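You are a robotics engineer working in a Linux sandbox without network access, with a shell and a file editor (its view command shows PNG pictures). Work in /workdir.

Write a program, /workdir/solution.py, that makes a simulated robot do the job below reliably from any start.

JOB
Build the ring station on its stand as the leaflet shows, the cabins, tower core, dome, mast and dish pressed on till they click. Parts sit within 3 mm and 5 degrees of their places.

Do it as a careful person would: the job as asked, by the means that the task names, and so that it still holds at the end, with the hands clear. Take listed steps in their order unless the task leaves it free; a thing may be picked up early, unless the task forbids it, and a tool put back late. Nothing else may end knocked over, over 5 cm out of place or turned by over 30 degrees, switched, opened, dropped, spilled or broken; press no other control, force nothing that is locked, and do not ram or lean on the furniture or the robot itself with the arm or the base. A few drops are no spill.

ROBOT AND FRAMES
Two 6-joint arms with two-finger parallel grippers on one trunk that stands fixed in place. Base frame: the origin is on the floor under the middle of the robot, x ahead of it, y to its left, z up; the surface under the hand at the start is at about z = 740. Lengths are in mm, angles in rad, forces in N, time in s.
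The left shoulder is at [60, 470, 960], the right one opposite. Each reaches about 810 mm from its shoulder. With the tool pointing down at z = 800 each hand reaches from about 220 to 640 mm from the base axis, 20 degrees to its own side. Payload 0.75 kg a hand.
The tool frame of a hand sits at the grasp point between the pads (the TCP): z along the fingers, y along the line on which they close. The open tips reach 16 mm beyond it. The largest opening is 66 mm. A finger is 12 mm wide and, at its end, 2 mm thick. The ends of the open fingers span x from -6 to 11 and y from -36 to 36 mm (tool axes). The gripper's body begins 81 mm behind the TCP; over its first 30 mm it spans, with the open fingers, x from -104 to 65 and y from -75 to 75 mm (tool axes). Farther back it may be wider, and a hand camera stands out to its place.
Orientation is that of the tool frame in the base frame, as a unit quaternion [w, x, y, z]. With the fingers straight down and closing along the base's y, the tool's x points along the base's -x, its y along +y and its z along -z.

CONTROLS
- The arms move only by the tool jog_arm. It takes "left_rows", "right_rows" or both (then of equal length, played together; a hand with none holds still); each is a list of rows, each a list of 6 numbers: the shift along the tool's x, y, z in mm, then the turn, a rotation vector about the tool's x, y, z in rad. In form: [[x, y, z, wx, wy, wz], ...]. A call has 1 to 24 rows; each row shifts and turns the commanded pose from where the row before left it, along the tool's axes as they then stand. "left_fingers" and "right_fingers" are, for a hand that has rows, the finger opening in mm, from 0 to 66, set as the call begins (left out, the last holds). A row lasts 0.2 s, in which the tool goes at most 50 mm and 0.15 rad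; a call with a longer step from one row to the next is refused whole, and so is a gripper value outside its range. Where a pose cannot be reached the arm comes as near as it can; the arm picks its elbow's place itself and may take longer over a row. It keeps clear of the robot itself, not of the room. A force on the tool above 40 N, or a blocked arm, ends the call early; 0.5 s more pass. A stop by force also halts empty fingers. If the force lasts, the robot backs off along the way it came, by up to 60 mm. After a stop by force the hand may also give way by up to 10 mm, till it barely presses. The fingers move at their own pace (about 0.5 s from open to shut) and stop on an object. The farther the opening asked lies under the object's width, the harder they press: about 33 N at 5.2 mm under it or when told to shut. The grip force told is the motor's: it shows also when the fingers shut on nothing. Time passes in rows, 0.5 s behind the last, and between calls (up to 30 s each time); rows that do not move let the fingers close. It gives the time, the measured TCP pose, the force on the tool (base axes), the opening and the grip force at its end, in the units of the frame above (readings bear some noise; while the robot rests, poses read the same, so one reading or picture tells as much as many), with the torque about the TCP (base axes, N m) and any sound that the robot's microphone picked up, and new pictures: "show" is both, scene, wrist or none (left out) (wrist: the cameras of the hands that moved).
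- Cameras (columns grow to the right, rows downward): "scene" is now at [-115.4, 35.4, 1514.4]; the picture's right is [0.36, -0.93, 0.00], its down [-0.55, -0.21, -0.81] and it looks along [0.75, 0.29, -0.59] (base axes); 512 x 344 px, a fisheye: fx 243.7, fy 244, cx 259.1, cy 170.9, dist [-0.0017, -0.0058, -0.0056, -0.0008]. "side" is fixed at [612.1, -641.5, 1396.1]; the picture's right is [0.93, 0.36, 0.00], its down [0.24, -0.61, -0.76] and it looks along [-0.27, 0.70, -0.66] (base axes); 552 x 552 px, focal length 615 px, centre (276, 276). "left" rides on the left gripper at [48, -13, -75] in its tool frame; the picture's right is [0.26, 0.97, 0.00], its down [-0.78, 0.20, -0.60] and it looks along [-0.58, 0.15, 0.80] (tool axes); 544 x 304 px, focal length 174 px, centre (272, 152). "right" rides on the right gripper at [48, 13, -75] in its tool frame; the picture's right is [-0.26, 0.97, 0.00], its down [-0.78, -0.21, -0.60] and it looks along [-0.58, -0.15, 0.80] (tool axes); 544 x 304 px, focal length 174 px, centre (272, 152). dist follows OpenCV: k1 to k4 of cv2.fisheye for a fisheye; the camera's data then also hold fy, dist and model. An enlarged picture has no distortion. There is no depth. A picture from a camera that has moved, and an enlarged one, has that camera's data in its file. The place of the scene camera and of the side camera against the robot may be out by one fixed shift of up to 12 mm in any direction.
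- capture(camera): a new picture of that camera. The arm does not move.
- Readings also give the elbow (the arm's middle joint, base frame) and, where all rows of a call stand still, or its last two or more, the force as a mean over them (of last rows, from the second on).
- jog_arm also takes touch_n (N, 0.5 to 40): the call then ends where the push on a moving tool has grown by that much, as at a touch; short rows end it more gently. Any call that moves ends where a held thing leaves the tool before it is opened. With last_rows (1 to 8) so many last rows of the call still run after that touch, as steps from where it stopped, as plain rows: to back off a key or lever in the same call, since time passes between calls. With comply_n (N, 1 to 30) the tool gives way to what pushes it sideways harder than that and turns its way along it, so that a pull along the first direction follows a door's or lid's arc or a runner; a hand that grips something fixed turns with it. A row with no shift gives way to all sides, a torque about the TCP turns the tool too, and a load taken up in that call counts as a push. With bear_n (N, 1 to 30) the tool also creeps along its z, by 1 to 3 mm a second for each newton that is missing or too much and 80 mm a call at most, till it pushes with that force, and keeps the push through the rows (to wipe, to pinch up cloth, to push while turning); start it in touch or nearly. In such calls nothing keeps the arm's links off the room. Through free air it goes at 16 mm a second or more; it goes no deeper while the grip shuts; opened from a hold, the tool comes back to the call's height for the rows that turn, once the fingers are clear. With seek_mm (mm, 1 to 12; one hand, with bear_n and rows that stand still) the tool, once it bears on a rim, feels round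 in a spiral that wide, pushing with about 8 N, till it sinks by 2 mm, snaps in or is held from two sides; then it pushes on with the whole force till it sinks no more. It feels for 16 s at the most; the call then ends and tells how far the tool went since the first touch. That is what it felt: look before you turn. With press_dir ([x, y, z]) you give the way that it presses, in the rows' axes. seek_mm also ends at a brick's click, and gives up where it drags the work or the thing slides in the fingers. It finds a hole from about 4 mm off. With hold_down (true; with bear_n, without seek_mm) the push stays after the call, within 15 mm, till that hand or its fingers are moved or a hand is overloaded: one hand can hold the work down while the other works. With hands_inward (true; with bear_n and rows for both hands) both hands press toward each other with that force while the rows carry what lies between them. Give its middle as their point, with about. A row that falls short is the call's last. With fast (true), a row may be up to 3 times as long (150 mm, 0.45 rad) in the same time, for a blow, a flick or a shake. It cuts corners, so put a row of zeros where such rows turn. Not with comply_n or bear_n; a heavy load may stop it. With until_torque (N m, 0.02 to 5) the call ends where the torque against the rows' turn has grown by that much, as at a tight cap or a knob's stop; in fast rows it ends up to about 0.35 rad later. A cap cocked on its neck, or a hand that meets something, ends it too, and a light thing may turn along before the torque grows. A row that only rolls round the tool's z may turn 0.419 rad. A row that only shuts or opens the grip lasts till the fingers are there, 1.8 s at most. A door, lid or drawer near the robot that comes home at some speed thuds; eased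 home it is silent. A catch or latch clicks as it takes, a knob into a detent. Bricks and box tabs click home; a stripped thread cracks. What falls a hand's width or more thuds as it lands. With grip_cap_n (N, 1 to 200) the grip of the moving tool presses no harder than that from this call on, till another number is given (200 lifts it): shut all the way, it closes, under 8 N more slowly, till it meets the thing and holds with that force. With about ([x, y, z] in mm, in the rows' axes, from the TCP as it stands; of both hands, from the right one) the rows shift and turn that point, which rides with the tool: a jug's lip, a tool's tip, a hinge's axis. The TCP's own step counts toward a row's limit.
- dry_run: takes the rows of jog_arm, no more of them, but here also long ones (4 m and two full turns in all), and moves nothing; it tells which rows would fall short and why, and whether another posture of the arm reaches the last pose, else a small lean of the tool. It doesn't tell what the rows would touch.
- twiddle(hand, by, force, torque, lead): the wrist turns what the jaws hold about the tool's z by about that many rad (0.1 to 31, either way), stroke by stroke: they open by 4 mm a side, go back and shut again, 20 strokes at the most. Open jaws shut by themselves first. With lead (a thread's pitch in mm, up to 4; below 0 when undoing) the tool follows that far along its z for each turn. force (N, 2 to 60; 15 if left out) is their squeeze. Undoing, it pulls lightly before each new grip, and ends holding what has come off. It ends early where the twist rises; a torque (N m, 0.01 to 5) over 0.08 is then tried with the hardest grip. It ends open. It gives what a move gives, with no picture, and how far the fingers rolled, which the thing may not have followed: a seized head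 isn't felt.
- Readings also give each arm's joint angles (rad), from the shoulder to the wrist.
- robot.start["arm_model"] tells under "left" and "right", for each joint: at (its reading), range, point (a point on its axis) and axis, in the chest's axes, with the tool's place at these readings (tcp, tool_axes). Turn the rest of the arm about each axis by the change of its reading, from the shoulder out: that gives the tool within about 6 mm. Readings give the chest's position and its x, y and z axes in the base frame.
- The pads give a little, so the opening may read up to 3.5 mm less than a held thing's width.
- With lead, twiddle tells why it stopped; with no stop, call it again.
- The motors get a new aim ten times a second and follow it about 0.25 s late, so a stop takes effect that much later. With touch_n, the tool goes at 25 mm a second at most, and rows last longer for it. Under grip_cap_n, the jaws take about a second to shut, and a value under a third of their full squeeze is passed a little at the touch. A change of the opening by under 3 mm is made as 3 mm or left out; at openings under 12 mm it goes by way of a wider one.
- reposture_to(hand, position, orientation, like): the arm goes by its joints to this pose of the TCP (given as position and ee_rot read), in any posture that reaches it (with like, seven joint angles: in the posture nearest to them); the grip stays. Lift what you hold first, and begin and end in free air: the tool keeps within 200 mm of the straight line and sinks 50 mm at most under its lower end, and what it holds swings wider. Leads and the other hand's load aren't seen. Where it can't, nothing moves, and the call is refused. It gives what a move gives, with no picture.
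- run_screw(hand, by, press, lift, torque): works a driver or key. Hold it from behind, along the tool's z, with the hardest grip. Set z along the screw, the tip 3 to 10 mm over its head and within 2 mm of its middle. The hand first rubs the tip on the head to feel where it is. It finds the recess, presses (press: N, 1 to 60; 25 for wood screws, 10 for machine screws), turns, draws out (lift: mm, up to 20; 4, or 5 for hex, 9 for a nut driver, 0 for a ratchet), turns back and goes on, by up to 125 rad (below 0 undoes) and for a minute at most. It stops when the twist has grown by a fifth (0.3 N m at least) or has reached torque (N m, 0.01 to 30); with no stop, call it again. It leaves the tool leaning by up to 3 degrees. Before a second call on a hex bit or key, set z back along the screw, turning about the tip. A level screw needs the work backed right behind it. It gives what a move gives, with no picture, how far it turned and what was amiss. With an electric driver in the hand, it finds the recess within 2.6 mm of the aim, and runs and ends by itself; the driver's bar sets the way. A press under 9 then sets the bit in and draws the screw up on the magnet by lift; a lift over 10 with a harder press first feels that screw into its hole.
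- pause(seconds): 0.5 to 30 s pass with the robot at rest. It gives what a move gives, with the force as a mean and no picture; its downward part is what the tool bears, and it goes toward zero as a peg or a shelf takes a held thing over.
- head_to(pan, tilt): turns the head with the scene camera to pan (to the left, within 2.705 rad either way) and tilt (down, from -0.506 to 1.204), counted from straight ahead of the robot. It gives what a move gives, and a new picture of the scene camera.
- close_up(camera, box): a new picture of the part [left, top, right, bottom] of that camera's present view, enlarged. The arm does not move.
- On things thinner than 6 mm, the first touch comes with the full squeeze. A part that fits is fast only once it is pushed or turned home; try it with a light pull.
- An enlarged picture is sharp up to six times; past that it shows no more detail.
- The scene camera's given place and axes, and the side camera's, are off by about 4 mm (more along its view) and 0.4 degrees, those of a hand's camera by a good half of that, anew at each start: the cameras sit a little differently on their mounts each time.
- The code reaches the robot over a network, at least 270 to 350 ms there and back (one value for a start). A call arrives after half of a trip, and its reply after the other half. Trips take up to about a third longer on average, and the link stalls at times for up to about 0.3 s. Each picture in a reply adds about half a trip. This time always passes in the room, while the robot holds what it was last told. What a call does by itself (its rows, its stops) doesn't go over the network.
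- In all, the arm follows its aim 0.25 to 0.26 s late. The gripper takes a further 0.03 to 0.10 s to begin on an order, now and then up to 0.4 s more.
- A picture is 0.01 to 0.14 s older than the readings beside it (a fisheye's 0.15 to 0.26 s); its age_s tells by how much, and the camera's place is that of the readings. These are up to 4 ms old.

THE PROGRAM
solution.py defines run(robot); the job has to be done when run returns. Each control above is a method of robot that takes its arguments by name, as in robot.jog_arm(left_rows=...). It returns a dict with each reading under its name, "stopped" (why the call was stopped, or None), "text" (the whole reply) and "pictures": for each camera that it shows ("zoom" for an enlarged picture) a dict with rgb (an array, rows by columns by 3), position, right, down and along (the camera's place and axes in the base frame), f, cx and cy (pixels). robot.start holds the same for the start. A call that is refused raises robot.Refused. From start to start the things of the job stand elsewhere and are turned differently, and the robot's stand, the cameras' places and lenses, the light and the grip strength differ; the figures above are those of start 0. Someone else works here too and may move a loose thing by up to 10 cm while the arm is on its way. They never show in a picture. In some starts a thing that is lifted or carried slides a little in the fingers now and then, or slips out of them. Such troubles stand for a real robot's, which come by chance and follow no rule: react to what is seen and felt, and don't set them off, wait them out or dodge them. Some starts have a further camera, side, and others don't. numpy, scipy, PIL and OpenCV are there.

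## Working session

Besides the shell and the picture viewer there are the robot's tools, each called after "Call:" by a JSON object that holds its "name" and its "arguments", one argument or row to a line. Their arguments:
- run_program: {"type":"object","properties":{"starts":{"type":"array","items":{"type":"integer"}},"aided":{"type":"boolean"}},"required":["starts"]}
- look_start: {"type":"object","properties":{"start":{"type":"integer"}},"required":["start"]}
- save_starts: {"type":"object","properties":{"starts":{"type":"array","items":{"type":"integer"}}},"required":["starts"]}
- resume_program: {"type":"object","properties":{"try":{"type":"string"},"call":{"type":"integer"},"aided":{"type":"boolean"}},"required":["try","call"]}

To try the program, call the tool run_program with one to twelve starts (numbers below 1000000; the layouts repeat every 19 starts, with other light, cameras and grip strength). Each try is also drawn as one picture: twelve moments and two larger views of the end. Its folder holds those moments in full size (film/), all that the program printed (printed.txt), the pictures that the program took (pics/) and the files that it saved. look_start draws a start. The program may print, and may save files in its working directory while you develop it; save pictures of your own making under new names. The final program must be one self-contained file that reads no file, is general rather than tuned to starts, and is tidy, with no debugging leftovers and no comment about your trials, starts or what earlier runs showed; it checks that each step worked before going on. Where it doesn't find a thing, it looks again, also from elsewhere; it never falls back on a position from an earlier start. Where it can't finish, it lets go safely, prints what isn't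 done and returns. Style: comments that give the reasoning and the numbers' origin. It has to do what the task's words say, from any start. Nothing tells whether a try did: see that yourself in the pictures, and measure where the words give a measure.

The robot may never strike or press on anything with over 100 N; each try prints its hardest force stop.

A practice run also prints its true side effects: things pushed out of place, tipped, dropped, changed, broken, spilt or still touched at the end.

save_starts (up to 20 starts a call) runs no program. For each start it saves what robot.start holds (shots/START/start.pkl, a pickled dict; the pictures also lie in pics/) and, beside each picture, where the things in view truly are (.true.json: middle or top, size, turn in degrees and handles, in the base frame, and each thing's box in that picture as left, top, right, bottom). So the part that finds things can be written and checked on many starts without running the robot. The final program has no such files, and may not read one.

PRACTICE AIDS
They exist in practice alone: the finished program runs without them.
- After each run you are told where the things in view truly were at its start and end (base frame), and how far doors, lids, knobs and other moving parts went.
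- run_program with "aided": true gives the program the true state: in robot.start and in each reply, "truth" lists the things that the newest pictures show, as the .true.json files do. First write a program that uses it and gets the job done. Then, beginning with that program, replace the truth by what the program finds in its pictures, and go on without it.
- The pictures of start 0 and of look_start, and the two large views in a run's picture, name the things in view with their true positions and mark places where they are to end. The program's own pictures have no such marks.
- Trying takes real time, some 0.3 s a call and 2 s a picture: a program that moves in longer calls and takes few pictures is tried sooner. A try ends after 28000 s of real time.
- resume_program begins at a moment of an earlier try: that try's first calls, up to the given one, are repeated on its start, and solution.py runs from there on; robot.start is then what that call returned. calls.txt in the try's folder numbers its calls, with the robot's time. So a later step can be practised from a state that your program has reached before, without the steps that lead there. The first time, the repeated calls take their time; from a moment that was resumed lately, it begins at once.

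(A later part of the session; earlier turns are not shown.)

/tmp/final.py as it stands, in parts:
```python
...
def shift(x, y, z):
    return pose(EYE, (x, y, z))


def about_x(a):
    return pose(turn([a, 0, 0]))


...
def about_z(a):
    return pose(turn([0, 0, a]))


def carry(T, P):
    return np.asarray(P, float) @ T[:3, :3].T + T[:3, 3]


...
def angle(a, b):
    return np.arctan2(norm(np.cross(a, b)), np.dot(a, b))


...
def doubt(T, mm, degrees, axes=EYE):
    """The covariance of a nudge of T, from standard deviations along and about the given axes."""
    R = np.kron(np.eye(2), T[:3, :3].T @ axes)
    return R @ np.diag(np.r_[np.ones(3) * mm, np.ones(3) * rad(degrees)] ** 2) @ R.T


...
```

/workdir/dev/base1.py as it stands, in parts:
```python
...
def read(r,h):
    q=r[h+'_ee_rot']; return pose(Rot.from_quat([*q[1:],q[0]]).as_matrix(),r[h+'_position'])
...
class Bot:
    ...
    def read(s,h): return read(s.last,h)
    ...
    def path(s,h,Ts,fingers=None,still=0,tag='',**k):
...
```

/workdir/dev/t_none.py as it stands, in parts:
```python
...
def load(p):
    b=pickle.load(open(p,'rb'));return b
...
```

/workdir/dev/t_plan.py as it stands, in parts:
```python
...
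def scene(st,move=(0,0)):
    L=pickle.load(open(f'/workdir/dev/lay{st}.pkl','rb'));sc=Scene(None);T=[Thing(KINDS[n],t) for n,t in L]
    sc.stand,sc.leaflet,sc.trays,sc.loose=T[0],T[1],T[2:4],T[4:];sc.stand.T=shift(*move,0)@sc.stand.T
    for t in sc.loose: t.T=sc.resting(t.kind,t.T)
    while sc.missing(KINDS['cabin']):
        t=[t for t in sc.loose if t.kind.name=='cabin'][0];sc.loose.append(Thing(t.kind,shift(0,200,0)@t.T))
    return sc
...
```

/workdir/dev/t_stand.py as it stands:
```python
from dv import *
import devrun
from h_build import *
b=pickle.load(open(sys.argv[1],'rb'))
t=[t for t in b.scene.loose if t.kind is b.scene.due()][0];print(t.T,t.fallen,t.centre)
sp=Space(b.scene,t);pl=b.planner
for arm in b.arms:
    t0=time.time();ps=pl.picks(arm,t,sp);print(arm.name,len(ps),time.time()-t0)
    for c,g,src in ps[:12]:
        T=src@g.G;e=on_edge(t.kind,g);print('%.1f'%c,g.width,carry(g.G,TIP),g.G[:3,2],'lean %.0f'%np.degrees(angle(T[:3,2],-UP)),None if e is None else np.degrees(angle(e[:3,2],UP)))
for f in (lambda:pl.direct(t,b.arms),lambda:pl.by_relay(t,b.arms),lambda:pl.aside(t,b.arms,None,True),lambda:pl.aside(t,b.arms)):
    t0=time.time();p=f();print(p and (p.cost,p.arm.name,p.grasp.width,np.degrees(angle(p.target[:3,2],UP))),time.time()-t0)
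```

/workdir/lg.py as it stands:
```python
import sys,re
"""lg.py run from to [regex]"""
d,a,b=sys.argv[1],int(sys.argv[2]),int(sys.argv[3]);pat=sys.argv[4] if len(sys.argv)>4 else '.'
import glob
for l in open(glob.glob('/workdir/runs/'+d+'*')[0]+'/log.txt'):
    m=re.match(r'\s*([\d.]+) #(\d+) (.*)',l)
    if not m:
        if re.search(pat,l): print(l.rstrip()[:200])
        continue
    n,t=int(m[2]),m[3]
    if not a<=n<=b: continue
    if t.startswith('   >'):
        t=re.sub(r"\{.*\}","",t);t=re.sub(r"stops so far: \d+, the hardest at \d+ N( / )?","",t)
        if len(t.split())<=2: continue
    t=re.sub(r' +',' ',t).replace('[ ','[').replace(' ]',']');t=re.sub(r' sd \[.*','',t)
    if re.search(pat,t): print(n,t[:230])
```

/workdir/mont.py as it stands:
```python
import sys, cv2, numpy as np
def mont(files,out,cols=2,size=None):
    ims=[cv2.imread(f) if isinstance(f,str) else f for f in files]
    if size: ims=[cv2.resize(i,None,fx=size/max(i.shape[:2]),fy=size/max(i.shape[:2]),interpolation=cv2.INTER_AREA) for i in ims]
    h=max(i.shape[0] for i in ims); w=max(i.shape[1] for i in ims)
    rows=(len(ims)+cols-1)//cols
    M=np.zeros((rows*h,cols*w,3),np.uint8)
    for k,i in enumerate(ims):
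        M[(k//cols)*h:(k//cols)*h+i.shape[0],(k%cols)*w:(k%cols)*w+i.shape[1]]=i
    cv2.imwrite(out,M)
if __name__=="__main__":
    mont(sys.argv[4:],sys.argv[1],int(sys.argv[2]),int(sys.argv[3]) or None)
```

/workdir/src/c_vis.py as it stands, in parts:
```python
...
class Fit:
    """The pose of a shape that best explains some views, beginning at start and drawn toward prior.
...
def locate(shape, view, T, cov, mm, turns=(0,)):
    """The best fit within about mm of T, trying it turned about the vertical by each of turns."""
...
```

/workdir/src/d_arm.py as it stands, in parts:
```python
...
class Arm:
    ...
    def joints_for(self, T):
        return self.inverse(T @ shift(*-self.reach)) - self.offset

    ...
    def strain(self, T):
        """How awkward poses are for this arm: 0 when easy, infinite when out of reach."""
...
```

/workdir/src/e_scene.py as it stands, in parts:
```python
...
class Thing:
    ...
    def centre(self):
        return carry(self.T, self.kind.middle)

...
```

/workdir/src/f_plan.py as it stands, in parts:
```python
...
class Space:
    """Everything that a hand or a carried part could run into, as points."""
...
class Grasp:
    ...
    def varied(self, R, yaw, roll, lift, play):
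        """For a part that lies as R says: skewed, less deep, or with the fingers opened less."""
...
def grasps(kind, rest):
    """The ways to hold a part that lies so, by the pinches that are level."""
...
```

```bash
cd /workdir; python3 lg.py 046_start42 0 2000 'TROUBLE|station|checkpoint|placed' | grep -B6 -A6 'stand is not' | cut -c1-160; echo; python3 lg.py 046_start43 0 2000 'TROUBLE|station|checkpoint|placed|core|fallen|held|miss' | awk '$1>600' | cut -c1-170 | head -90
```

```text
647 station match 0.77 n 245 [0.23 0.1 0.21 0.07 -0.12 0.03]
652 station match 0.76 n 147 [-0.02 -0.08 0.12 0.07 0.02 0.09]
666 station match 0.75 n 267 [-0.01 -0.05 0.32 0.11 -0.08 0.01]
666 placed dome clicked match 1.00 n 135 [0.03 0.17 0.59 -0.1 -0.28 0.22]
666 == checkpoint mast 11 cpu 67
688 station match 0.63 n 55 [0.41 -0.26 0.22 0.26 -0.15 -0.15]
688 TROUBLE the stand is not where it was
695 station match 0.69 n 54 [0.11 -0.21 0.17 0.26 -0.27 0.25]
695 TROUBLE the stand is not where it was
702 station match 0.66 n 62 [0.53 -0.22 -0.14 0.05 -0.11 0.6]
708 station match 0.70 n 54 [-1.11 -0.1 0.63 0.16 0.41 -0.11]
722 station match 0.81 n 70 [-0.82 0.55 0.87 0.43 0.14 -0.3]
722 placed mast clicked match 0.76 n 225 [-1.06 0.36 1.72 -0.59 -0.48 0.08]
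732 station match 0.75 n 315 [0.12 -0.12 -0.33 -0.16 -0.11 -0.25]
732 station match 0.77 n 298 [-1.81 -0.41 0.31 -0.03 0.08 -0.24]

617 station match 0.66 n 324 [0.9 -1.45 -1.04 0.14 -0.19 -0.36]
617 station match 0.64 n 309 [0.04 -1.01 -0.29 -0.12 0.29 -0.1]
617 placed cabin clicked match 0.63 n 465 [0.21 -0.64 0.32 -2.34 -0.28 0.96]
617 placed cabin clicked match 0.66 n 605 [0.01 -0.12 0.4 0.41 0.32 0.27]
617 placed cabin clicked match 0.61 n 520 [-0.08 -0.32 0.47 -1.23 -0.01 -0.12]
617 placed cabin clicked match 0.70 n 683 [0.1 -0.15 0.5 0.82 -0.38 -1.06]
617 placed segment match 0.73 n 385 [-0.29 -0.29 0. -0.13 -0.2 -0.26]
617 placed segment match 0.84 n 378 [0.06 -0.08 0.41 -0.27 -1.49 0.21]
617 placed segment match 0.84 n 399 [-0.16 0.26 0.35 0.02 -1.03 0.22]
617 placed segment match 0.74 n 231 [0.03 -0.21 0.54 -0.17 -2.56 -0.12]
617 == checkpoint core 8 cpu 84
621 inspect core match 0.60 n 356 [0.02 -0.39 0.39] tilt 90.0
621 pick right core cost 3.5 lean 28 width 28 skew [0. 0. 0.] [496.77 -330.94 753.02] 
633 held match 0.54 n 321 [-0.75 -0.04 0.34 -0. -0.01 -0.]
636 held match 0.52 n 320 [0.16 -0.14 -0.24 0.16 0.06 0.3]
637 station match 0.61 n 170 [0.94 0.08 -0.53 0.09 -0.25 0.16]
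642 TROUBLE the core meets something above its place
650 held match 0.55 n 326 [-0.36 -0.3 -0.9 0.27 -1.96 0.51]
657 set down core [0.54 1.98 1.17 0.31 -0.19 -0.13]
671 station match 0.64 n 323 [0.8 0.08 -0.91 0.13 -0.27 -0.68]
671 station match 0.63 n 310 [-0.84 0.29 -0.2 -0.09 0.4 -0.42]
671 placed cabin clicked match 0.65 n 469 [0.22 -0.59 0.34 -2.04 -0.2 0.83]
671 placed cabin clicked match 0.67 n 604 [0.1 -0.13 0.44 0.49 -0.1 0.32]
671 placed cabin clicked match 0.61 n 520 [0.25 -0.35 0.19 -0.77 -0.59 0.01]
671 placed cabin clicked match 0.69 n 685 [0.03 -0.01 0.27 0.74 -0.03 -0.87]
671 placed segment match 0.77 n 395 [-0.23 -0.08 0.16 -0.16 -0.72 -0.21]
671 placed segment match 0.81 n 355 [0.04 -0.23 0.43 -0.37 -1.64 0.22]
671 placed segment match 0.85 n 401 [-0.15 0.35 0.27 0.19 -0.82 0.41]
671 placed segment match 0.68 n 215 [-0.04 -0.17 0.36 -0.07 -2.01 -0.21]
671 == checkpoint core 8 cpu 95
675 inspect core match 0.72 n 331 [11.66 15.21 -1.43] tilt 90.3
675 == checkpoint core 8 cpu 98
681 inspect core match 0.80 n 311 [0.43 0.91 0.11] tilt 90.3
681 pick left core cost 12.6 lean 42 width 28 skew [0. 0. 0.] [418.1 62.43 754.02] relay
692 held match 0.85 n 269 [-1.98 0.07 0.01 0.22 -0.03 0.24]
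696 held match 0.87 n 270 [0.11 0.09 -0.1 -0.11 0.09 -0.12]
703 set down core [-0.25 0.15 -1.2 0.12 0.2 -0.95]
705 == checkpoint core 8 cpu 104
711 inspect core match 0.75 n 207 [0.33 -0.16 -1.23] tilt 0.2
711 pick right core cost 0.5 lean 14 width 28 skew [0. 0. 0.] [347.03 61.08 760.99] 
723 held match 0.78 n 248 [-0.24 -0.16 0.06 0.11 -0.1 -0.33]
727 held match 0.80 n 247 [-0.01 0.01 -0.02 -0.12 -0.03 0.55]
728 station match 0.73 n 309 [-0.26 1.39 -0.51 -0.05 -0.04 -0.14]
733 held match 0.81 n 246 [0.02 0. -0.01 0.04 0.02 -0.14]
733 station match 0.72 n 209 [-0.27 0.04 0.39 0.03 0.11 -0.05]
733 miss [-0.23 0.44 1.15 0.08 -0.14 -0.73]
748 station match 0.68 n 270 [-0.01 -0.29 -0.3 -0.19 -0.05 -0.01]
748 placed core clicked match 0.72 n 252 [-0.36 -0.03 0.99 -0. 0.41 0.03]
748 == checkpoint deck 9 cpu 107
765 held match 0.85 n 394 [-0. -0.13 0.11 0.08 -0.02 -0.4]
769 held match 0.86 n 395 [0.11 0.02 -0.18 -0.11 0.03 0.33]
770 station match 0.74 n 206 [0.14 -0.31 -0.56 -0.25 -0.28 -0.06]
775 held match 0.88 n 500 [0.03 0.01 -0.12 0.05 -0.02 -0.19]
775 station match 0.72 n 102 [-0.44 0.06 0.07 -0.01 0.23 0.04]
775 miss [0.44 0.53 0.08 0.08 -0.05 -0.02]
793 station match 0.71 n 192 [-0.5 0.42 -0.56 -0.09 0.11 0.06]
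793 placed deck match 0.87 n 344 [-0.42 0.32 0.91 0.35 0.45 -0.11]
803 station match 0.66 n 316 [0.75 -1.01 -0.58 0.33 -0.18 -0.61]
803 station match 0.61 n 299 [0.26 0.07 -0.62 -0.26 0.4 0.01]
803 placed deck match 0.85 n 294 [0.02 0.21 0.31 -0.16 -0.47 -0.76]
803 placed cabin clicked match 0.59 n 495 [0.25 -0.4 -0.25 -0.85 0.61 -0.17]
803 placed cabin clicked match 0.54 n 452 [-0.01 -0.31 -0.13 0.15 -0.66 0.75]
803 placed cabin clicked match 0.61 n 674 [0.01 -0.07 -0.01 0.83 0.01 -0.32]
803 placed cabin clicked match 0.72 n 628 [-0.16 -0.09 0.22 0.44 0.37 -0.25]
803 placed segment match 0.75 n 327 [-0.28 0.1 0.33 -0.16 -0.93 -0.23]
803 placed segment match 0.89 n 454 [-0.01 -0.31 0.21 -0.29 -0.49 0.13]
803 placed segment match 0.82 n 396 [0.21 0.08 0.33 0.08 -1.51 -0.14]
803 placed segment match 0.85 n 454 [0.03 -0.02 0.26 0.04 -1.94 -0.03]
803 == checkpoint dome 10 cpu 111
820 held match 0.89 n 245 [0.03 -0.06 0.18 -0.06 0.01 0.19]
823 held match 0.95 n 245 [-0.03 -0.01 0.12 0. -0.01 -0.03]
824 station match 0.63 n 242 [-0.15 -0.21 -0.76 -0.3 -0.15 0.11]
830 held match 0.95 n 248 [-0.11 -0.08 0.55 0.01 -0.02 -0.02]
830 station match 0.57 n 122 [-0.01 0.43 0.26 0.05 -0. -0.07]
830 miss [0.03 0.57 1.28 0.06 -0.52 0.42]
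843 station match 0.76 n 225 [-0.11 0.28 -0.68 -0.41 -0.05 -0.11]
843 placed dome clicked match 1.00 n 138 [0.13 -0.31 1.99 0.57 -0.26 0.03]
843 == checkpoint mast 11 cpu 114
860 held match 0.69 n 294 [0.47 -0.05 -0.27 -0.05 -0.05 0.13]
863 held match 0.78 n 287 [-0.09 -0.01 0.06 0.01 0. -0.03]
872 == checkpoint mast 11 cpu 117
890 held match 0.69 n 304 [-1.7 0.1 -0.87 0.15 0.04 0.28]
894 held match 0.66 n 302 [-0.11 -0. 0.19 0.05 0.01 0.09]
895 station match 0.78 n 51 [-1.52 -0.31 -0.84 0.13 0.23 -1.01]
895 TROUBLE the stand is not where it was
903 held match 0.68 n 302 [-0.04 0.04 -0.09 -0.04 0.05 -0.08]
904 station match 0.79 n 49 [-1.37 0.12 -0.56 -0.04 -0.03 -1.03]
904 TROUBLE the stand is not where it was
912 held match 0.70 n 303 [-0.08 -0.03 -0.02 0.03 0. 0.06]
913 station match 0.79 n 50 [-1.42 0.19 -0.48 -0.03 -0.05 -1.05]
```

```bash
cd /workdir; python3 lg.py 046_start43 843 990 'TROUBLE|station|checkpoint|placed|pick|fallen|held|miss|set down|lined' | cut -c1-170 | grep -v 'placed \(cabin\|segm\)' | head -60; python3 lg.py 046_start43 540 617 'TROUBLE|inspect|fallen|scan' | cut -c1-200; echo; python3 lg.py 046_start50 0 2000 'TROUBLE|core|fallen' | cut -c1-200;  python3 mont.py /tmp/m.png 3 540 runs/046_start43/dbg/0895_station.jpg runs/046_start42/dbg/0688_station.jpg runs/046_start43/dbg/0621_inspect.jpg runs/046_start43/dbg/0633_held.jpg runs/046_start43/dbg/0637_station.jpg $(ls runs/046_start43/dbg/05[45]*_inspect.jpg | tail -1)
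```

```text
843 station match 0.76 n 225 [-0.11 0.28 -0.68 -0.41 -0.05 -0.11]
843 placed dome clicked match 1.00 n 138 [0.13 -0.31 1.99 0.57 -0.26 0.03]
843 == checkpoint mast 11 cpu 114
847 pick right mast cost 9.6 lean 21 width 9.6 skew [0. 0. 0.] [316.49 -289.48 742.43] relay
860 held match 0.69 n 294 [0.47 -0.05 -0.27 -0.05 -0.05 0.13]
863 held match 0.78 n 287 [-0.09 -0.01 0.06 0.01 0. -0.03]
870 set down mast [-0.14 -0.16 0.62 -0.08 -0.17 -0.29]
872 == checkpoint mast 11 cpu 117
878 pick left mast cost 7.7 lean 28 width 9.6 skew [0. 0. 0.] [352. -119.47 743.7] 
890 held match 0.69 n 304 [-1.7 0.1 -0.87 0.15 0.04 0.28]
894 held match 0.66 n 302 [-0.11 -0. 0.19 0.05 0.01 0.09]
895 station match 0.78 n 51 [-1.52 -0.31 -0.84 0.13 0.23 -1.01]
895 TROUBLE the stand is not where it was
903 held match 0.68 n 302 [-0.04 0.04 -0.09 -0.04 0.05 -0.08]
904 station match 0.79 n 49 [-1.37 0.12 -0.56 -0.04 -0.03 -1.03]
904 TROUBLE the stand is not where it was
912 held match 0.70 n 303 [-0.08 -0.03 -0.02 0.03 0. 0.06]
913 station match 0.79 n 50 [-1.42 0.19 -0.48 -0.03 -0.05 -1.05]
913 TROUBLE the stand is not where it was
921 held match 0.70 n 303 [-0.08 -0.01 -0.04 -0.01 0. -0.01]
922 station match 0.80 n 51 [-1.47 -0.18 -0.83 0.11 0.01 -0.71]
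922 TROUBLE the stand is not where it was
931 held match 0.70 n 305 [0.05 -0.09 -0.13 0.04 -0.02 0.07]
938 set down mast [0.49 -0.72 -2.63 0.02 -0.06 -0.77]
948 station match 0.66 n 303 [0.63 -0.23 -0.45 0.32 -0.08 -0.73]
948 station match 0.68 n 280 [0.06 0.89 -0.67 -0.22 0.36 -0.19]
948 placed dome clicked match 0.85 n 128 [-0.07 -0.08 0.28 -0.26 -0.18 0.58]
948 == checkpoint mast 11 cpu 122
953 pick right mast cost 5.8 lean 28 width 9.6 skew [0. 0. 0.] [348.16 -101.37 741.68] 
966 held match 0.61 n 287 [-0.8 -0.06 -0.85 -0.18 0.06 -0.34]
969 held match 0.81 n 289 [1.34 0.2 -1.2 0.2 2.31 0.36]
970 station match 0.55 n 93 [1.76 1.81 -1.69 -0.08 -0.47 -0.24]
976 held match 0.71 n 244 [-0.04 -0.12 0.05 0.1 -0.01 0.18]
976 station match 0.76 n 49 [-1.6 0.22 1.92 0.48 0.2 -0.17]
976 miss [0.39 0.16 1.52 0.01 -0.18 -0.13]
977 lined up [-0.18 0.16 0.03 0.02 0. -0.07]
988 station match 0.76 n 53 [-1.91 -1.01 0.56 -0.26 -0.04 -0.35]
988 placed mast clicked match 0.70 n 182 [-1.66 -0.43 -1.25 -0.24 0.35 -0.09]
988 == checkpoint dish 12 cpu 124
553 inspect core match 0.48 n 272 [-2.05 0.16 -0.24] tilt 89.9
566 fallen [('core', 0.65, array([503.96, -334.33, 758.83]), 89)] False
566 TROUBLE the core is not where it was
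587 inspect core match 0.47 n 253 [0.08 -0.29 0.15] tilt 89.3
600 fallen [('core', 0.55, array([487.6 , -324.84, 758.8]), 90)] False
600 TROUBLE the core is not where it was

71 scan 15 [('cabi', 0.88), ('cabi', 0.86), ('cabi', 0.84), ('cabi', 0.9), ('segm', 0.96), ('segm', 0.94), ('segm', 0.96), ('segm', 0.95), ('deck', 0.92), ('dish', 0.66), ('mast', 0.65), ('dome', 0.93
79 scan 15 [('cabi', 0.88), ('cabi', 0.86), ('cabi', 0.84), ('cabi', 0.9), ('segm', 0.96), ('segm', 0.94), ('segm', 0.96), ('segm', 0.95), ('deck', 0.92), ('dish', 0.82), ('mast', 0.65), ('dome', 0.93
493 == checkpoint core 8 cpu 57
500 inspect core match 0.24 n 479 [-9.61 -6.62 -0.83] tilt 85.9
516 fallen [('core', 0.48, array([142.35, 222.5 , 843.05]), 12)] False
516 TROUBLE the core is not where it was
532 == checkpoint core 8 cpu 74
536 inspect core match 0.70 n 469 [0.47 0.41 0.26] tilt 90.1
536 pick right core cost 10.7 lean 0 width 28 skew [0. 0. 0.] [496.58 -211.69 752.3] relay
559 set down core [-1.53 -0.68 0.39 -0.24 0.26 -0.14]
561 == checkpoint core 8 cpu 82
566 inspect core match 0.69 n 319 [0. 0.19 -0.18] tilt 90.1
566 pick right core cost 3.3 lean 42 width 28 skew [0. 0. 0.] [409.63 -232.11 753.66] 
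587 TROUBLE the core meets something above its place
598 set down core [-1.12 -0.01 -18.6 0.3 0.18 -0.16]
610 == checkpoint core 8 cpu 87
614 inspect core match 0.81 n 170 [-1.52 -1.36 19.31] tilt 12.6
631 fallen [('core', 0.79, array([431.51, -200.24, 777.05]), 180)] False
631 TROUBLE the core is not where it was
647 == checkpoint core 8 cpu 96
651 inspect core match 0.76 n 293 [-0.71 -0.05 -0.42] tilt 180.0
651 pick right core cost 13.4 lean 48 width 28 skew [0. 0. 0.] [433.07 -204.96 779.44] relay
676 set down core [1.24 0.58 0.34 -0.03 -0.34 -0.4]
678 == checkpoint core 8 cpu 104
682 inspect core match 0.80 n 444 [-4.48 -1.95 -0.32] tilt 90.0
682 pick right core cost 6.4 lean 42 width 28 skew [0. 0. 0.] [418.14 -212.01 753.5] 
720 placed core clicked match 0.72 n 367 [-0.45 0.04 -0.48 0.03 0.05 0.79]
```

View /tmp/m.png

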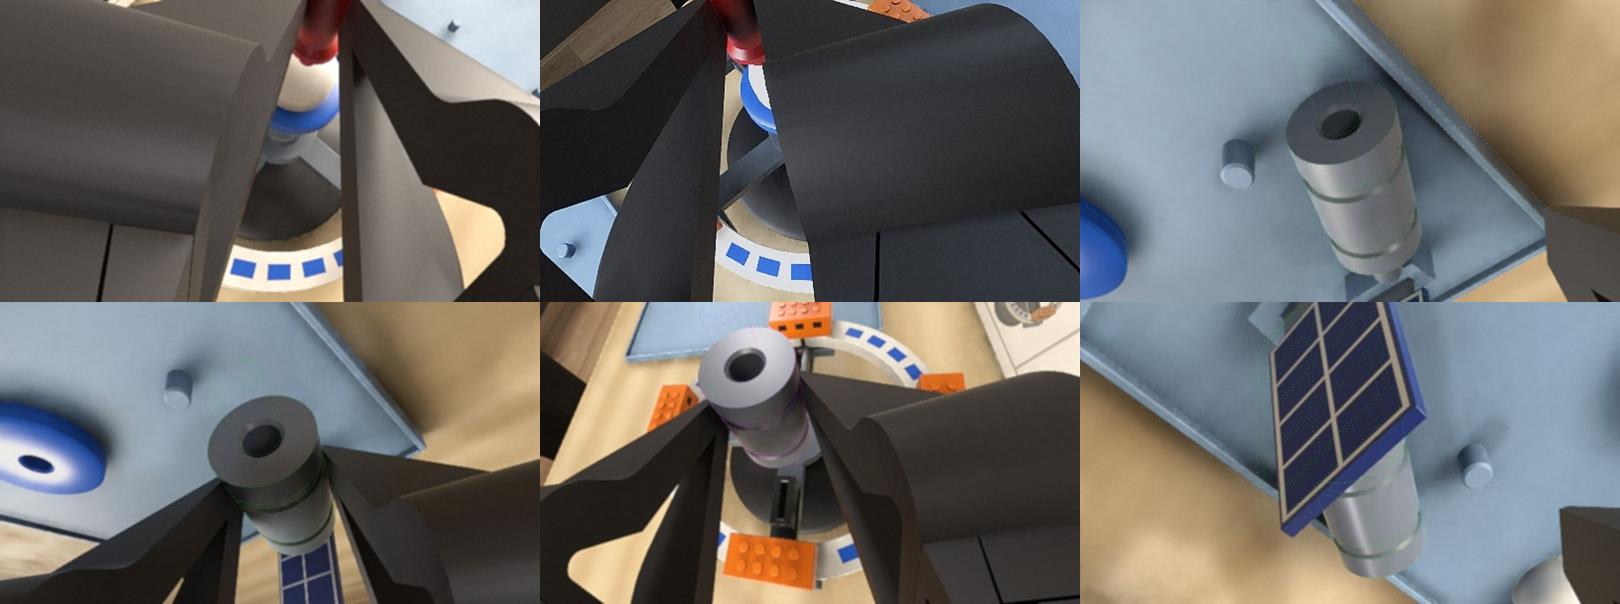

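```bash
cd /workdir/dev; cat > t_flip2.py <<'EOF'
from dv import *
import devrun,glob,re
from h_build import *
for d in sorted(glob.glob('/workdir/runs/04[26]_start*')):
    log=open(d+'/log.txt').read()
    for m in re.finditer(r'#(\d+) inspect (core|mast) match ([\d.]+) n (\d+).*tilt ([\d.]+)',log):
        n,name=int(m[1]),m[2];kind=KINDS[name]
        v,items=pickle.load(open(d+'/dbg/%04d_inspect.pkl'%n,'rb'));T=items[0][1]
        v.cover=v.cover.astype(float)
        out=[]
        lying=abs(T[2,2])<.5
        for flip in (0,1):
            c=carry(T,(0,0,22))
            U=shift(*c)@(about_z(PI) if lying else about_x(PI))@shift(*-c)@T if flip else T
            if flip and not lying: U=shift(0,0,carry(T,kind.skin)[:,2].min()-carry(U,kind.skin)[:,2].min())@U
            cov=doubt(U,(4,4,.8),(.2,.2,8))
            f=Fit(kind.shape,[v],locate(kind.shape,v,U,cov,10,rad([-10,0,10])).T,cov)
            out.append('%.2f rim %.2f n %3d s %3.0f'%(f.match,f.rim,f.count,f.score))
        print(d[-11:],n,name,m[3],'tilt',m[5],'|',out[0],'| flip',out[1])
EOF
python3 t_flip2.py
```

```text
042_start30 514 core 0.84 tilt 90.0 | 0.84 rim 0.83 n 474 s 327 | flip 0.79 rim 0.71 n 454 s 315
042_start30 542 core 0.83 tilt 0.6 | 0.88 rim 0.90 n 227 s 296 | flip 0.51 rim 0.40 n 223 s 162
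042_start30 679 mast 0.91 tilt 96.0 | 0.92 rim 0.96 n 397 s 362 | flip 0.30 rim 0.33 n 359 s 119
042_start31 544 core 0.74 tilt 90.0 | 0.74 rim 0.70 n 358 s 256 | flip 0.65 rim 0.57 n 348 s 227
042_start31 691 mast 0.81 tilt 114.5 | 0.84 rim 0.93 n 341 s 299 | flip 0.31 rim 0.46 n 291 s 114
042_start31 722 mast 0.79 tilt 95.9 | 0.79 rim 0.96 n 393 s 308 | flip 0.36 rim 0.45 n 367 s 137
042_start33 514 core 0.73 tilt 90.1 | 0.74 rim 0.89 n 478 s 277 | flip 0.68 rim 0.74 n 454 s 258
042_start33 542 core 0.76 tilt 90.0 | 0.77 rim 0.81 n 450 s 286 | flip 0.68 rim 0.72 n 432 s 264
042_start33 681 mast 0.82 tilt 96.1 | 0.83 rim 0.86 n 391 s 314 | flip 0.31 rim 0.38 n 410 s 115
042_start34 472 core 0.82 tilt 90.2 | 0.82 rim 0.88 n 444 s 309 | flip 0.76 rim 0.75 n 425 s 285
042_start34 499 core 0.78 tilt 89.9 | 0.78 rim 0.63 n 320 s 312 | flip 0.70 rim 0.56 n 306 s 280
042_start34 634 mast 0.84 tilt 95.9 | 0.84 rim 0.85 n 378 s 293 | flip 0.34 rim 0.38 n 367 s 110
042_start36 601 core 0.82 tilt 90.2 | 0.82 rim 0.71 n 293 s 355 | flip 0.73 rim 0.61 n 274 s 322
042_start36 768 mast 0.82 tilt 90.0 | 0.83 rim 0.95 n 371 s 303 | flip 0.38 rim 0.40 n 370 s 136
042_start37 523 core 0.82 tilt 90.1 | 0.82 rim 0.70 n 320 s 326 | flip 0.72 rim 0.59 n 305 s 284
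042_start37 661 mast 0.81 tilt 96.1 | 0.82 rim 0.86 n 381 s 295 | flip 0.31 rim 0.37 n 366 s 113
046_start38 450 core 0.75 tilt 90.2 | 0.75 rim 0.77 n 339 s 287 | flip 0.66 rim 0.66 n 355 s 253
046_start38 589 mast 0.89 tilt 96.0 | 0.89 rim 0.91 n 340 s 345 | flip 0.28 rim 0.31 n 364 s 107
046_start39 484 core 0.79 tilt 89.8 | 0.78 rim 0.73 n 373 s 308 | flip 0.68 rim 0.63 n 355 s 272
046_start39 626 mast 0.87 tilt 96.1 | 0.88 rim 0.95 n 412 s 349 | flip 0.34 rim 0.46 n 386 s 122
046_start41 541 core 0.77 tilt 90.0 | 0.78 rim 0.74 n 347 s 289 | flip 0.66 rim 0.60 n 329 s 249
046_start41 721 mast 0.73 tilt 96.1 | 0.72 rim 0.85 n 346 s 269 | flip 0.30 rim 0.45 n 363 s 110
046_start41 755 mast 0.74 tilt 95.9 | 0.76 rim 0.87 n 315 s 294 | flip 0.41 rim 0.60 n 308 s 156
046_start41 788 mast 0.80 tilt 96.1 | 0.80 rim 0.89 n 372 s 307 | flip 0.33 rim 0.47 n 351 s 125
046_start41 821 mast 0.82 tilt 95.7 | 0.83 rim 0.90 n 413 s 301 | flip 0.35 rim 0.42 n 406 s 113
046_start41 855 mast 0.87 tilt 95.9 | 0.87 rim 0.93 n 396 s 342 | flip 0.41 rim 0.44 n 329 s 161
046_start41 882 mast 0.79 tilt 95.9 | 0.79 rim 0.89 n 378 s 279 | flip 0.32 rim 0.38 n 361 s 109
046_start42 504 core 0.86 tilt 90.0 | 0.86 rim 0.75 n 465 s 322 | flip 0.82 rim 0.64 n 449 s 311
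046_start42 533 core 0.83 tilt 89.9 | 0.83 rim 0.73 n 318 s 330 | flip 0.74 rim 0.64 n 306 s 301
046_start42 671 mast 0.94 tilt 95.9 | 0.94 rim 0.95 n 406 s 341 | flip 0.41 rim 0.45 n 384 s 147
046_start43 553 core 0.48 tilt 89.9 | 0.49 rim 0.54 n 270 s 170 | flip 0.46 rim 0.45 n 298 s 162
046_start43 587 core 0.47 tilt 89.3 | 0.46 rim 0.58 n 252 s 163 | flip 0.41 rim 0.45 n 285 s 150
046_start43 621 core 0.60 tilt 90.0 | 0.59 rim 0.52 n 355 s 229 | flip 0.74 rim 0.69 n 344 s 290
046_start43 675 core 0.72 tilt 90.3 | 0.72 rim 0.70 n 331 s 244 | flip 0.55 rim 0.54 n 350 s 181
046_start43 681 core 0.80 tilt 90.3 | 0.80 rim 0.67 n 311 s 328 | flip 0.72 rim 0.59 n 292 s 301
046_start43 711 core 0.75 tilt 0.2 | 0.76 rim 0.82 n 213 s 278 | flip 0.41 rim 0.36 n 190 s 131
046_start43 847 mast 0.81 tilt 96.0 | 0.81 rim 0.88 n 291 s 329 | flip 0.40 rim 0.56 n 324 s 163
046_start43 878 mast 0.88 tilt 96.0 | 0.89 rim 0.95 n 395 s 324 | flip 0.39 rim 0.45 n 369 s 133
046_start43 953 mast 0.82 tilt 96.0 | 0.82 rim 0.91 n 393 s 301 | flip 0.36 rim 0.42 n 366 s 130
046_start44 539 core 0.74 tilt 89.9 | 0.74 rim 0.74 n 391 s 264 | flip 0.60 rim 0.58 n 384 s 217
046_start44 673 mast 0.76 tilt 96.0 | 0.76 rim 0.89 n 344 s 301 | flip 0.40 rim 0.58 n 393 s 154
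046_start44 698 mast 0.79 tilt 96.0 | 0.79 rim 0.88 n 403 s 308 | flip 0.36 rim 0.43 n 385 s 128
046_start45 564 core 0.68 tilt 89.4 | 0.70 rim 0.73 n 343 s 259 | flip 0.60 rim 0.64 n 335 s 215
046_start45 748 mast 0.75 tilt 67.4 | 0.76 rim 0.88 n 325 s 300 | flip 0.30 rim 0.34 n 325 s 116
046_start46 555 core 0.74 tilt 90.0 | 0.73 rim 0.70 n 320 s 277 | flip 0.68 rim 0.64 n 302 s 264
046_start46 689 mast 0.89 tilt 95.8 | 0.89 rim 0.93 n 402 s 329 | flip 0.39 rim 0.44 n 384 s 135
046_start47 626 core 0.85 tilt 90.0 | 0.85 rim 0.77 n 344 s 352 | flip 0.72 rim 0.61 n 332 s 307
046_start47 757 mast 0.90 tilt 96.0 | 0.89 rim 0.94 n 385 s 359 | flip 0.37 rim 0.48 n 398 s 152
046_start48 553 core 0.82 tilt 90.0 | 0.82 rim 0.73 n 359 s 333 | flip 0.69 rim 0.59 n 344 s 286
046_start48 688 mast 0.77 tilt 95.9 | 0.77 rim 0.92 n 380 s 290 | flip 0.32 rim 0.37 n 356 s 118
046_start50 500 core 0.24 tilt 85.9 | 0.20 rim 0.24 n 483 s  56 | flip 0.22 rim 0.24 n 428 s  66
046_start50 536 core 0.70 tilt 90.1 | 0.70 rim 0.65 n 468 s 257 | flip 0.79 rim 0.83 n 445 s 292
046_start50 566 core 0.69 tilt 90.1 | 0.68 rim 0.58 n 319 s 290 | flip 0.84 rim 0.67 n 302 s 355
046_start50 614 core 0.81 tilt 12.6 | 0.79 rim 0.90 n 171 s 298 | flip 0.38 rim 0.41 n 145 s 130
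046_start50 651 core 0.76 tilt 180.0 | 0.78 rim 0.77 n 296 s 291 | flip 0.28 rim 0.36 n 306 s 116
046_start50 682 core 0.80 tilt 90.0 | 0.81 rim 0.81 n 444 s 287 | flip 0.72 rim 0.72 n 427 s 265
046_start50 822 mast 0.86 tilt 114.4 | 0.87 rim 0.95 n 330 s 340 | flip 0.37 rim 0.57 n 278 s 142
046_start50 852 mast 0.82 tilt 96.1 | 0.83 rim 0.96 n 352 s 337 | flip 0.35 rim 0.45 n 363 s 138
```

```bash
cd /workdir; python3 mont.py /tmp/m.png 2 800 runs/046_start43/dbg/0553_inspect.jpg runs/046_start50/dbg/0500_inspect.jpg; python3 lg.py 046_start50 79 80 scan; grep -m1 -o "scan.*" runs/046_start50/log.txt | cut -c1-400; python3 - <<'EOF'
import sys;sys.path[:0]=['/workdir/src','/workdir/dev']
from dv import *
import devrun
from h_build import *
for f in ('046_start50/ck493','046_start50/ck532','046_start43/ck617'):
    b=pickle.load(open('/workdir/runs/%s.pkl'%f,'rb'))
    print([(t.kind.name,t.centre.round(),round(t.merit,2),t.T[:3,2].round(2)) for t in b.scene.loose if t.kind.name=='core'])
EOF
```

```text
79 scan 15 [('cabi', 0.88), ('cabi', 0.86), ('cabi', 0.84), ('cabi', 0.9), ('segm', 0.96), ('segm', 0.94), ('segm', 0.96), ('segm', 0.95), ('deck', 0.92), ('dish', 0.82), ('mast', 0.65), ('dome', 0.93), ('pane', 0.73), ('pane', 0.68)
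scan 15 [('cabi', 0.88), ('cabi', 0.86), ('cabi', 0.84), ('cabi', 0.9), ('segm', 0.96), ('segm', 0.94), ('segm', 0.96), ('segm', 0.95), ('deck', 0.92), ('dish', 0.66), ('mast', 0.65), ('dome', 0.93), ('pane', 0.7), ('pane', 0.68), ('core', 0.67)]
[('core', array([250., 206., 754.]), np.float64(0.67), array([-0.25,  0.97, -0.  ]))]
[('core', array([ 502., -208.,  759.]), np.float64(0.56), array([0.84, 0.55, 0.  ]))]
[('core', array([ 488., -325.,  759.]), np.float64(0.55), array([-0.86,  0.5 , -0.01]))]
```

View /tmp/m.png

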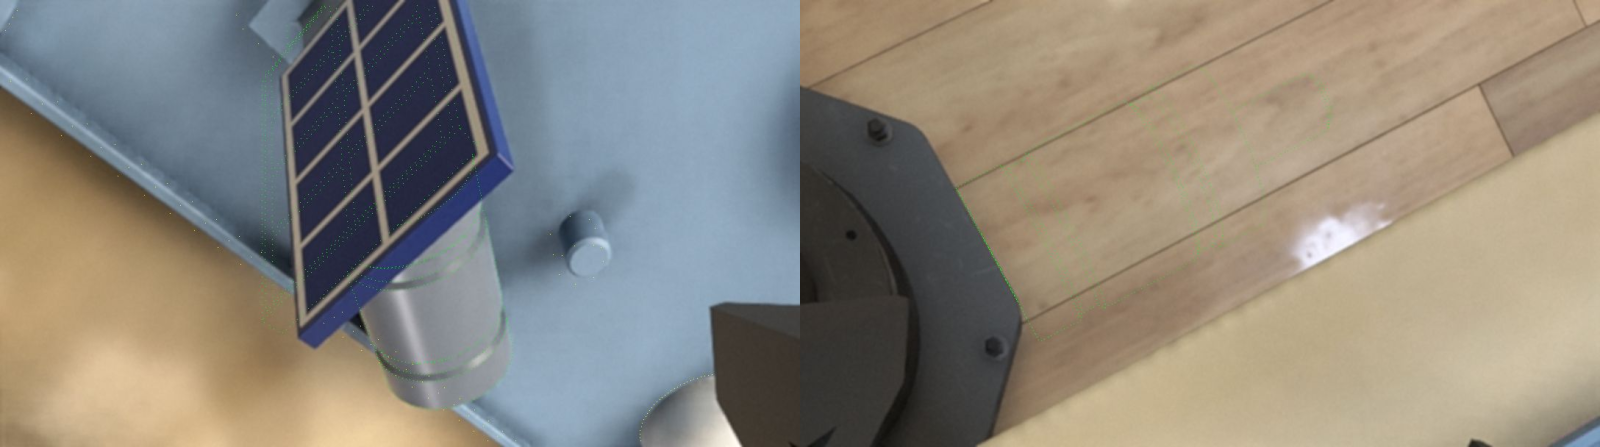

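```bash
cd /workdir/dev; python3 t_stand.py ../runs/046_start40/ck233.pkl; cat > t_far.py <<'EOF'
from dv import *
import devrun
from h_build import *
b=pickle.load(open('/workdir/runs/046_start40/ck233.pkl','rb'))
t=[t for t in b.scene.loose if t.kind is b.scene.due()][0]
sp=Space(b.scene,t);pl=b.planner;arm=b.arms[0]
rest,poses=t.kind.lying(t.T)
gs=grasps(t.kind,rest);print(len(gs),[round(g.cost,1) for g in sorted(gs,key=lambda g:g.cost)[::10]])
R=t.kind.rests[rest]
print(sorted({round(np.degrees(angle(g.G[:3,2],-UP))) for g in gs}))
for yaw in (0,.3,-.3,.6,-.6):
    opts=[g.varied(R,yaw,0,0,PLAY) if yaw else g for g in gs]
    T=poses[0]@np.array([g.skew@g.G for g in opts])
    d=norm(T[:,:3,3]-HAND*T[:,:3,2]-arm.shoulder,axis=1)
    s=arm.strain(T);k=d.argmin()
    print(yaw,d.min().round(),np.isfinite(s).sum(),s.min().round(1),np.degrees(angle(T[k,:3,2],-UP)).round(),arm.joints_for(T[k]).round(2),opts[k].cost)
EOF
python3 t_far.py
```

```text
[[ -0.93   0.36   0.   742.27]
 [ -0.36  -0.93   0.   257.59]
 [ -0.     0.     1.   740.  ]
 [  0.     0.     0.     1.  ]] False [750.89 260.87 744.75]
left 0 0.12732553482055664
right 0 6.866455078125e-05
None 0.026249408721923828
None 0.0811614990234375
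None 0.781360387802124
None 0.8051073551177979
196 [np.float64(0.0), np.float64(0.2), np.float64(0.3), np.float64(0.5), np.float64(0.6), np.float64(0.7), np.float64(0.7), np.float64(1.0), np.float64(1.0), np.float64(1.1), np.float64(1.3), np.float64(1.4), np.float64(1.4), np.float64(1.7), np.float64(1.8), np.float64(1.9), np.float64(2.1), np.float64(2.2), np.float64(2.5), np.float64(2.7)]
[0, 7, 14, 21, 28, 35, 42, 49]
0 606.0 0 inf 49.0 [ 0.21  1.42  0.34  0.64  0.65 -0.75] 3.0546949798936094
0.3 587.0 0 inf 49.0 [ 0.24  1.23  0.73  0.64  0.39 -0.7 ] 5.417349851389854
-0.3 634.0 0 inf 49.0 [ 0.15  1.48  0.2   0.81  0.93 -1.08] 5.95469497989361
0.6 570.0 2 2.6 49.0 [ 0.19  1.14  0.91  0.9   0.38 -1.03] 7.629961979731121
-0.6 643.0 0 inf 49.0 [ 0.45  1.48  0.2  -0.79  1.27  1.51] 8.654694979893609
```

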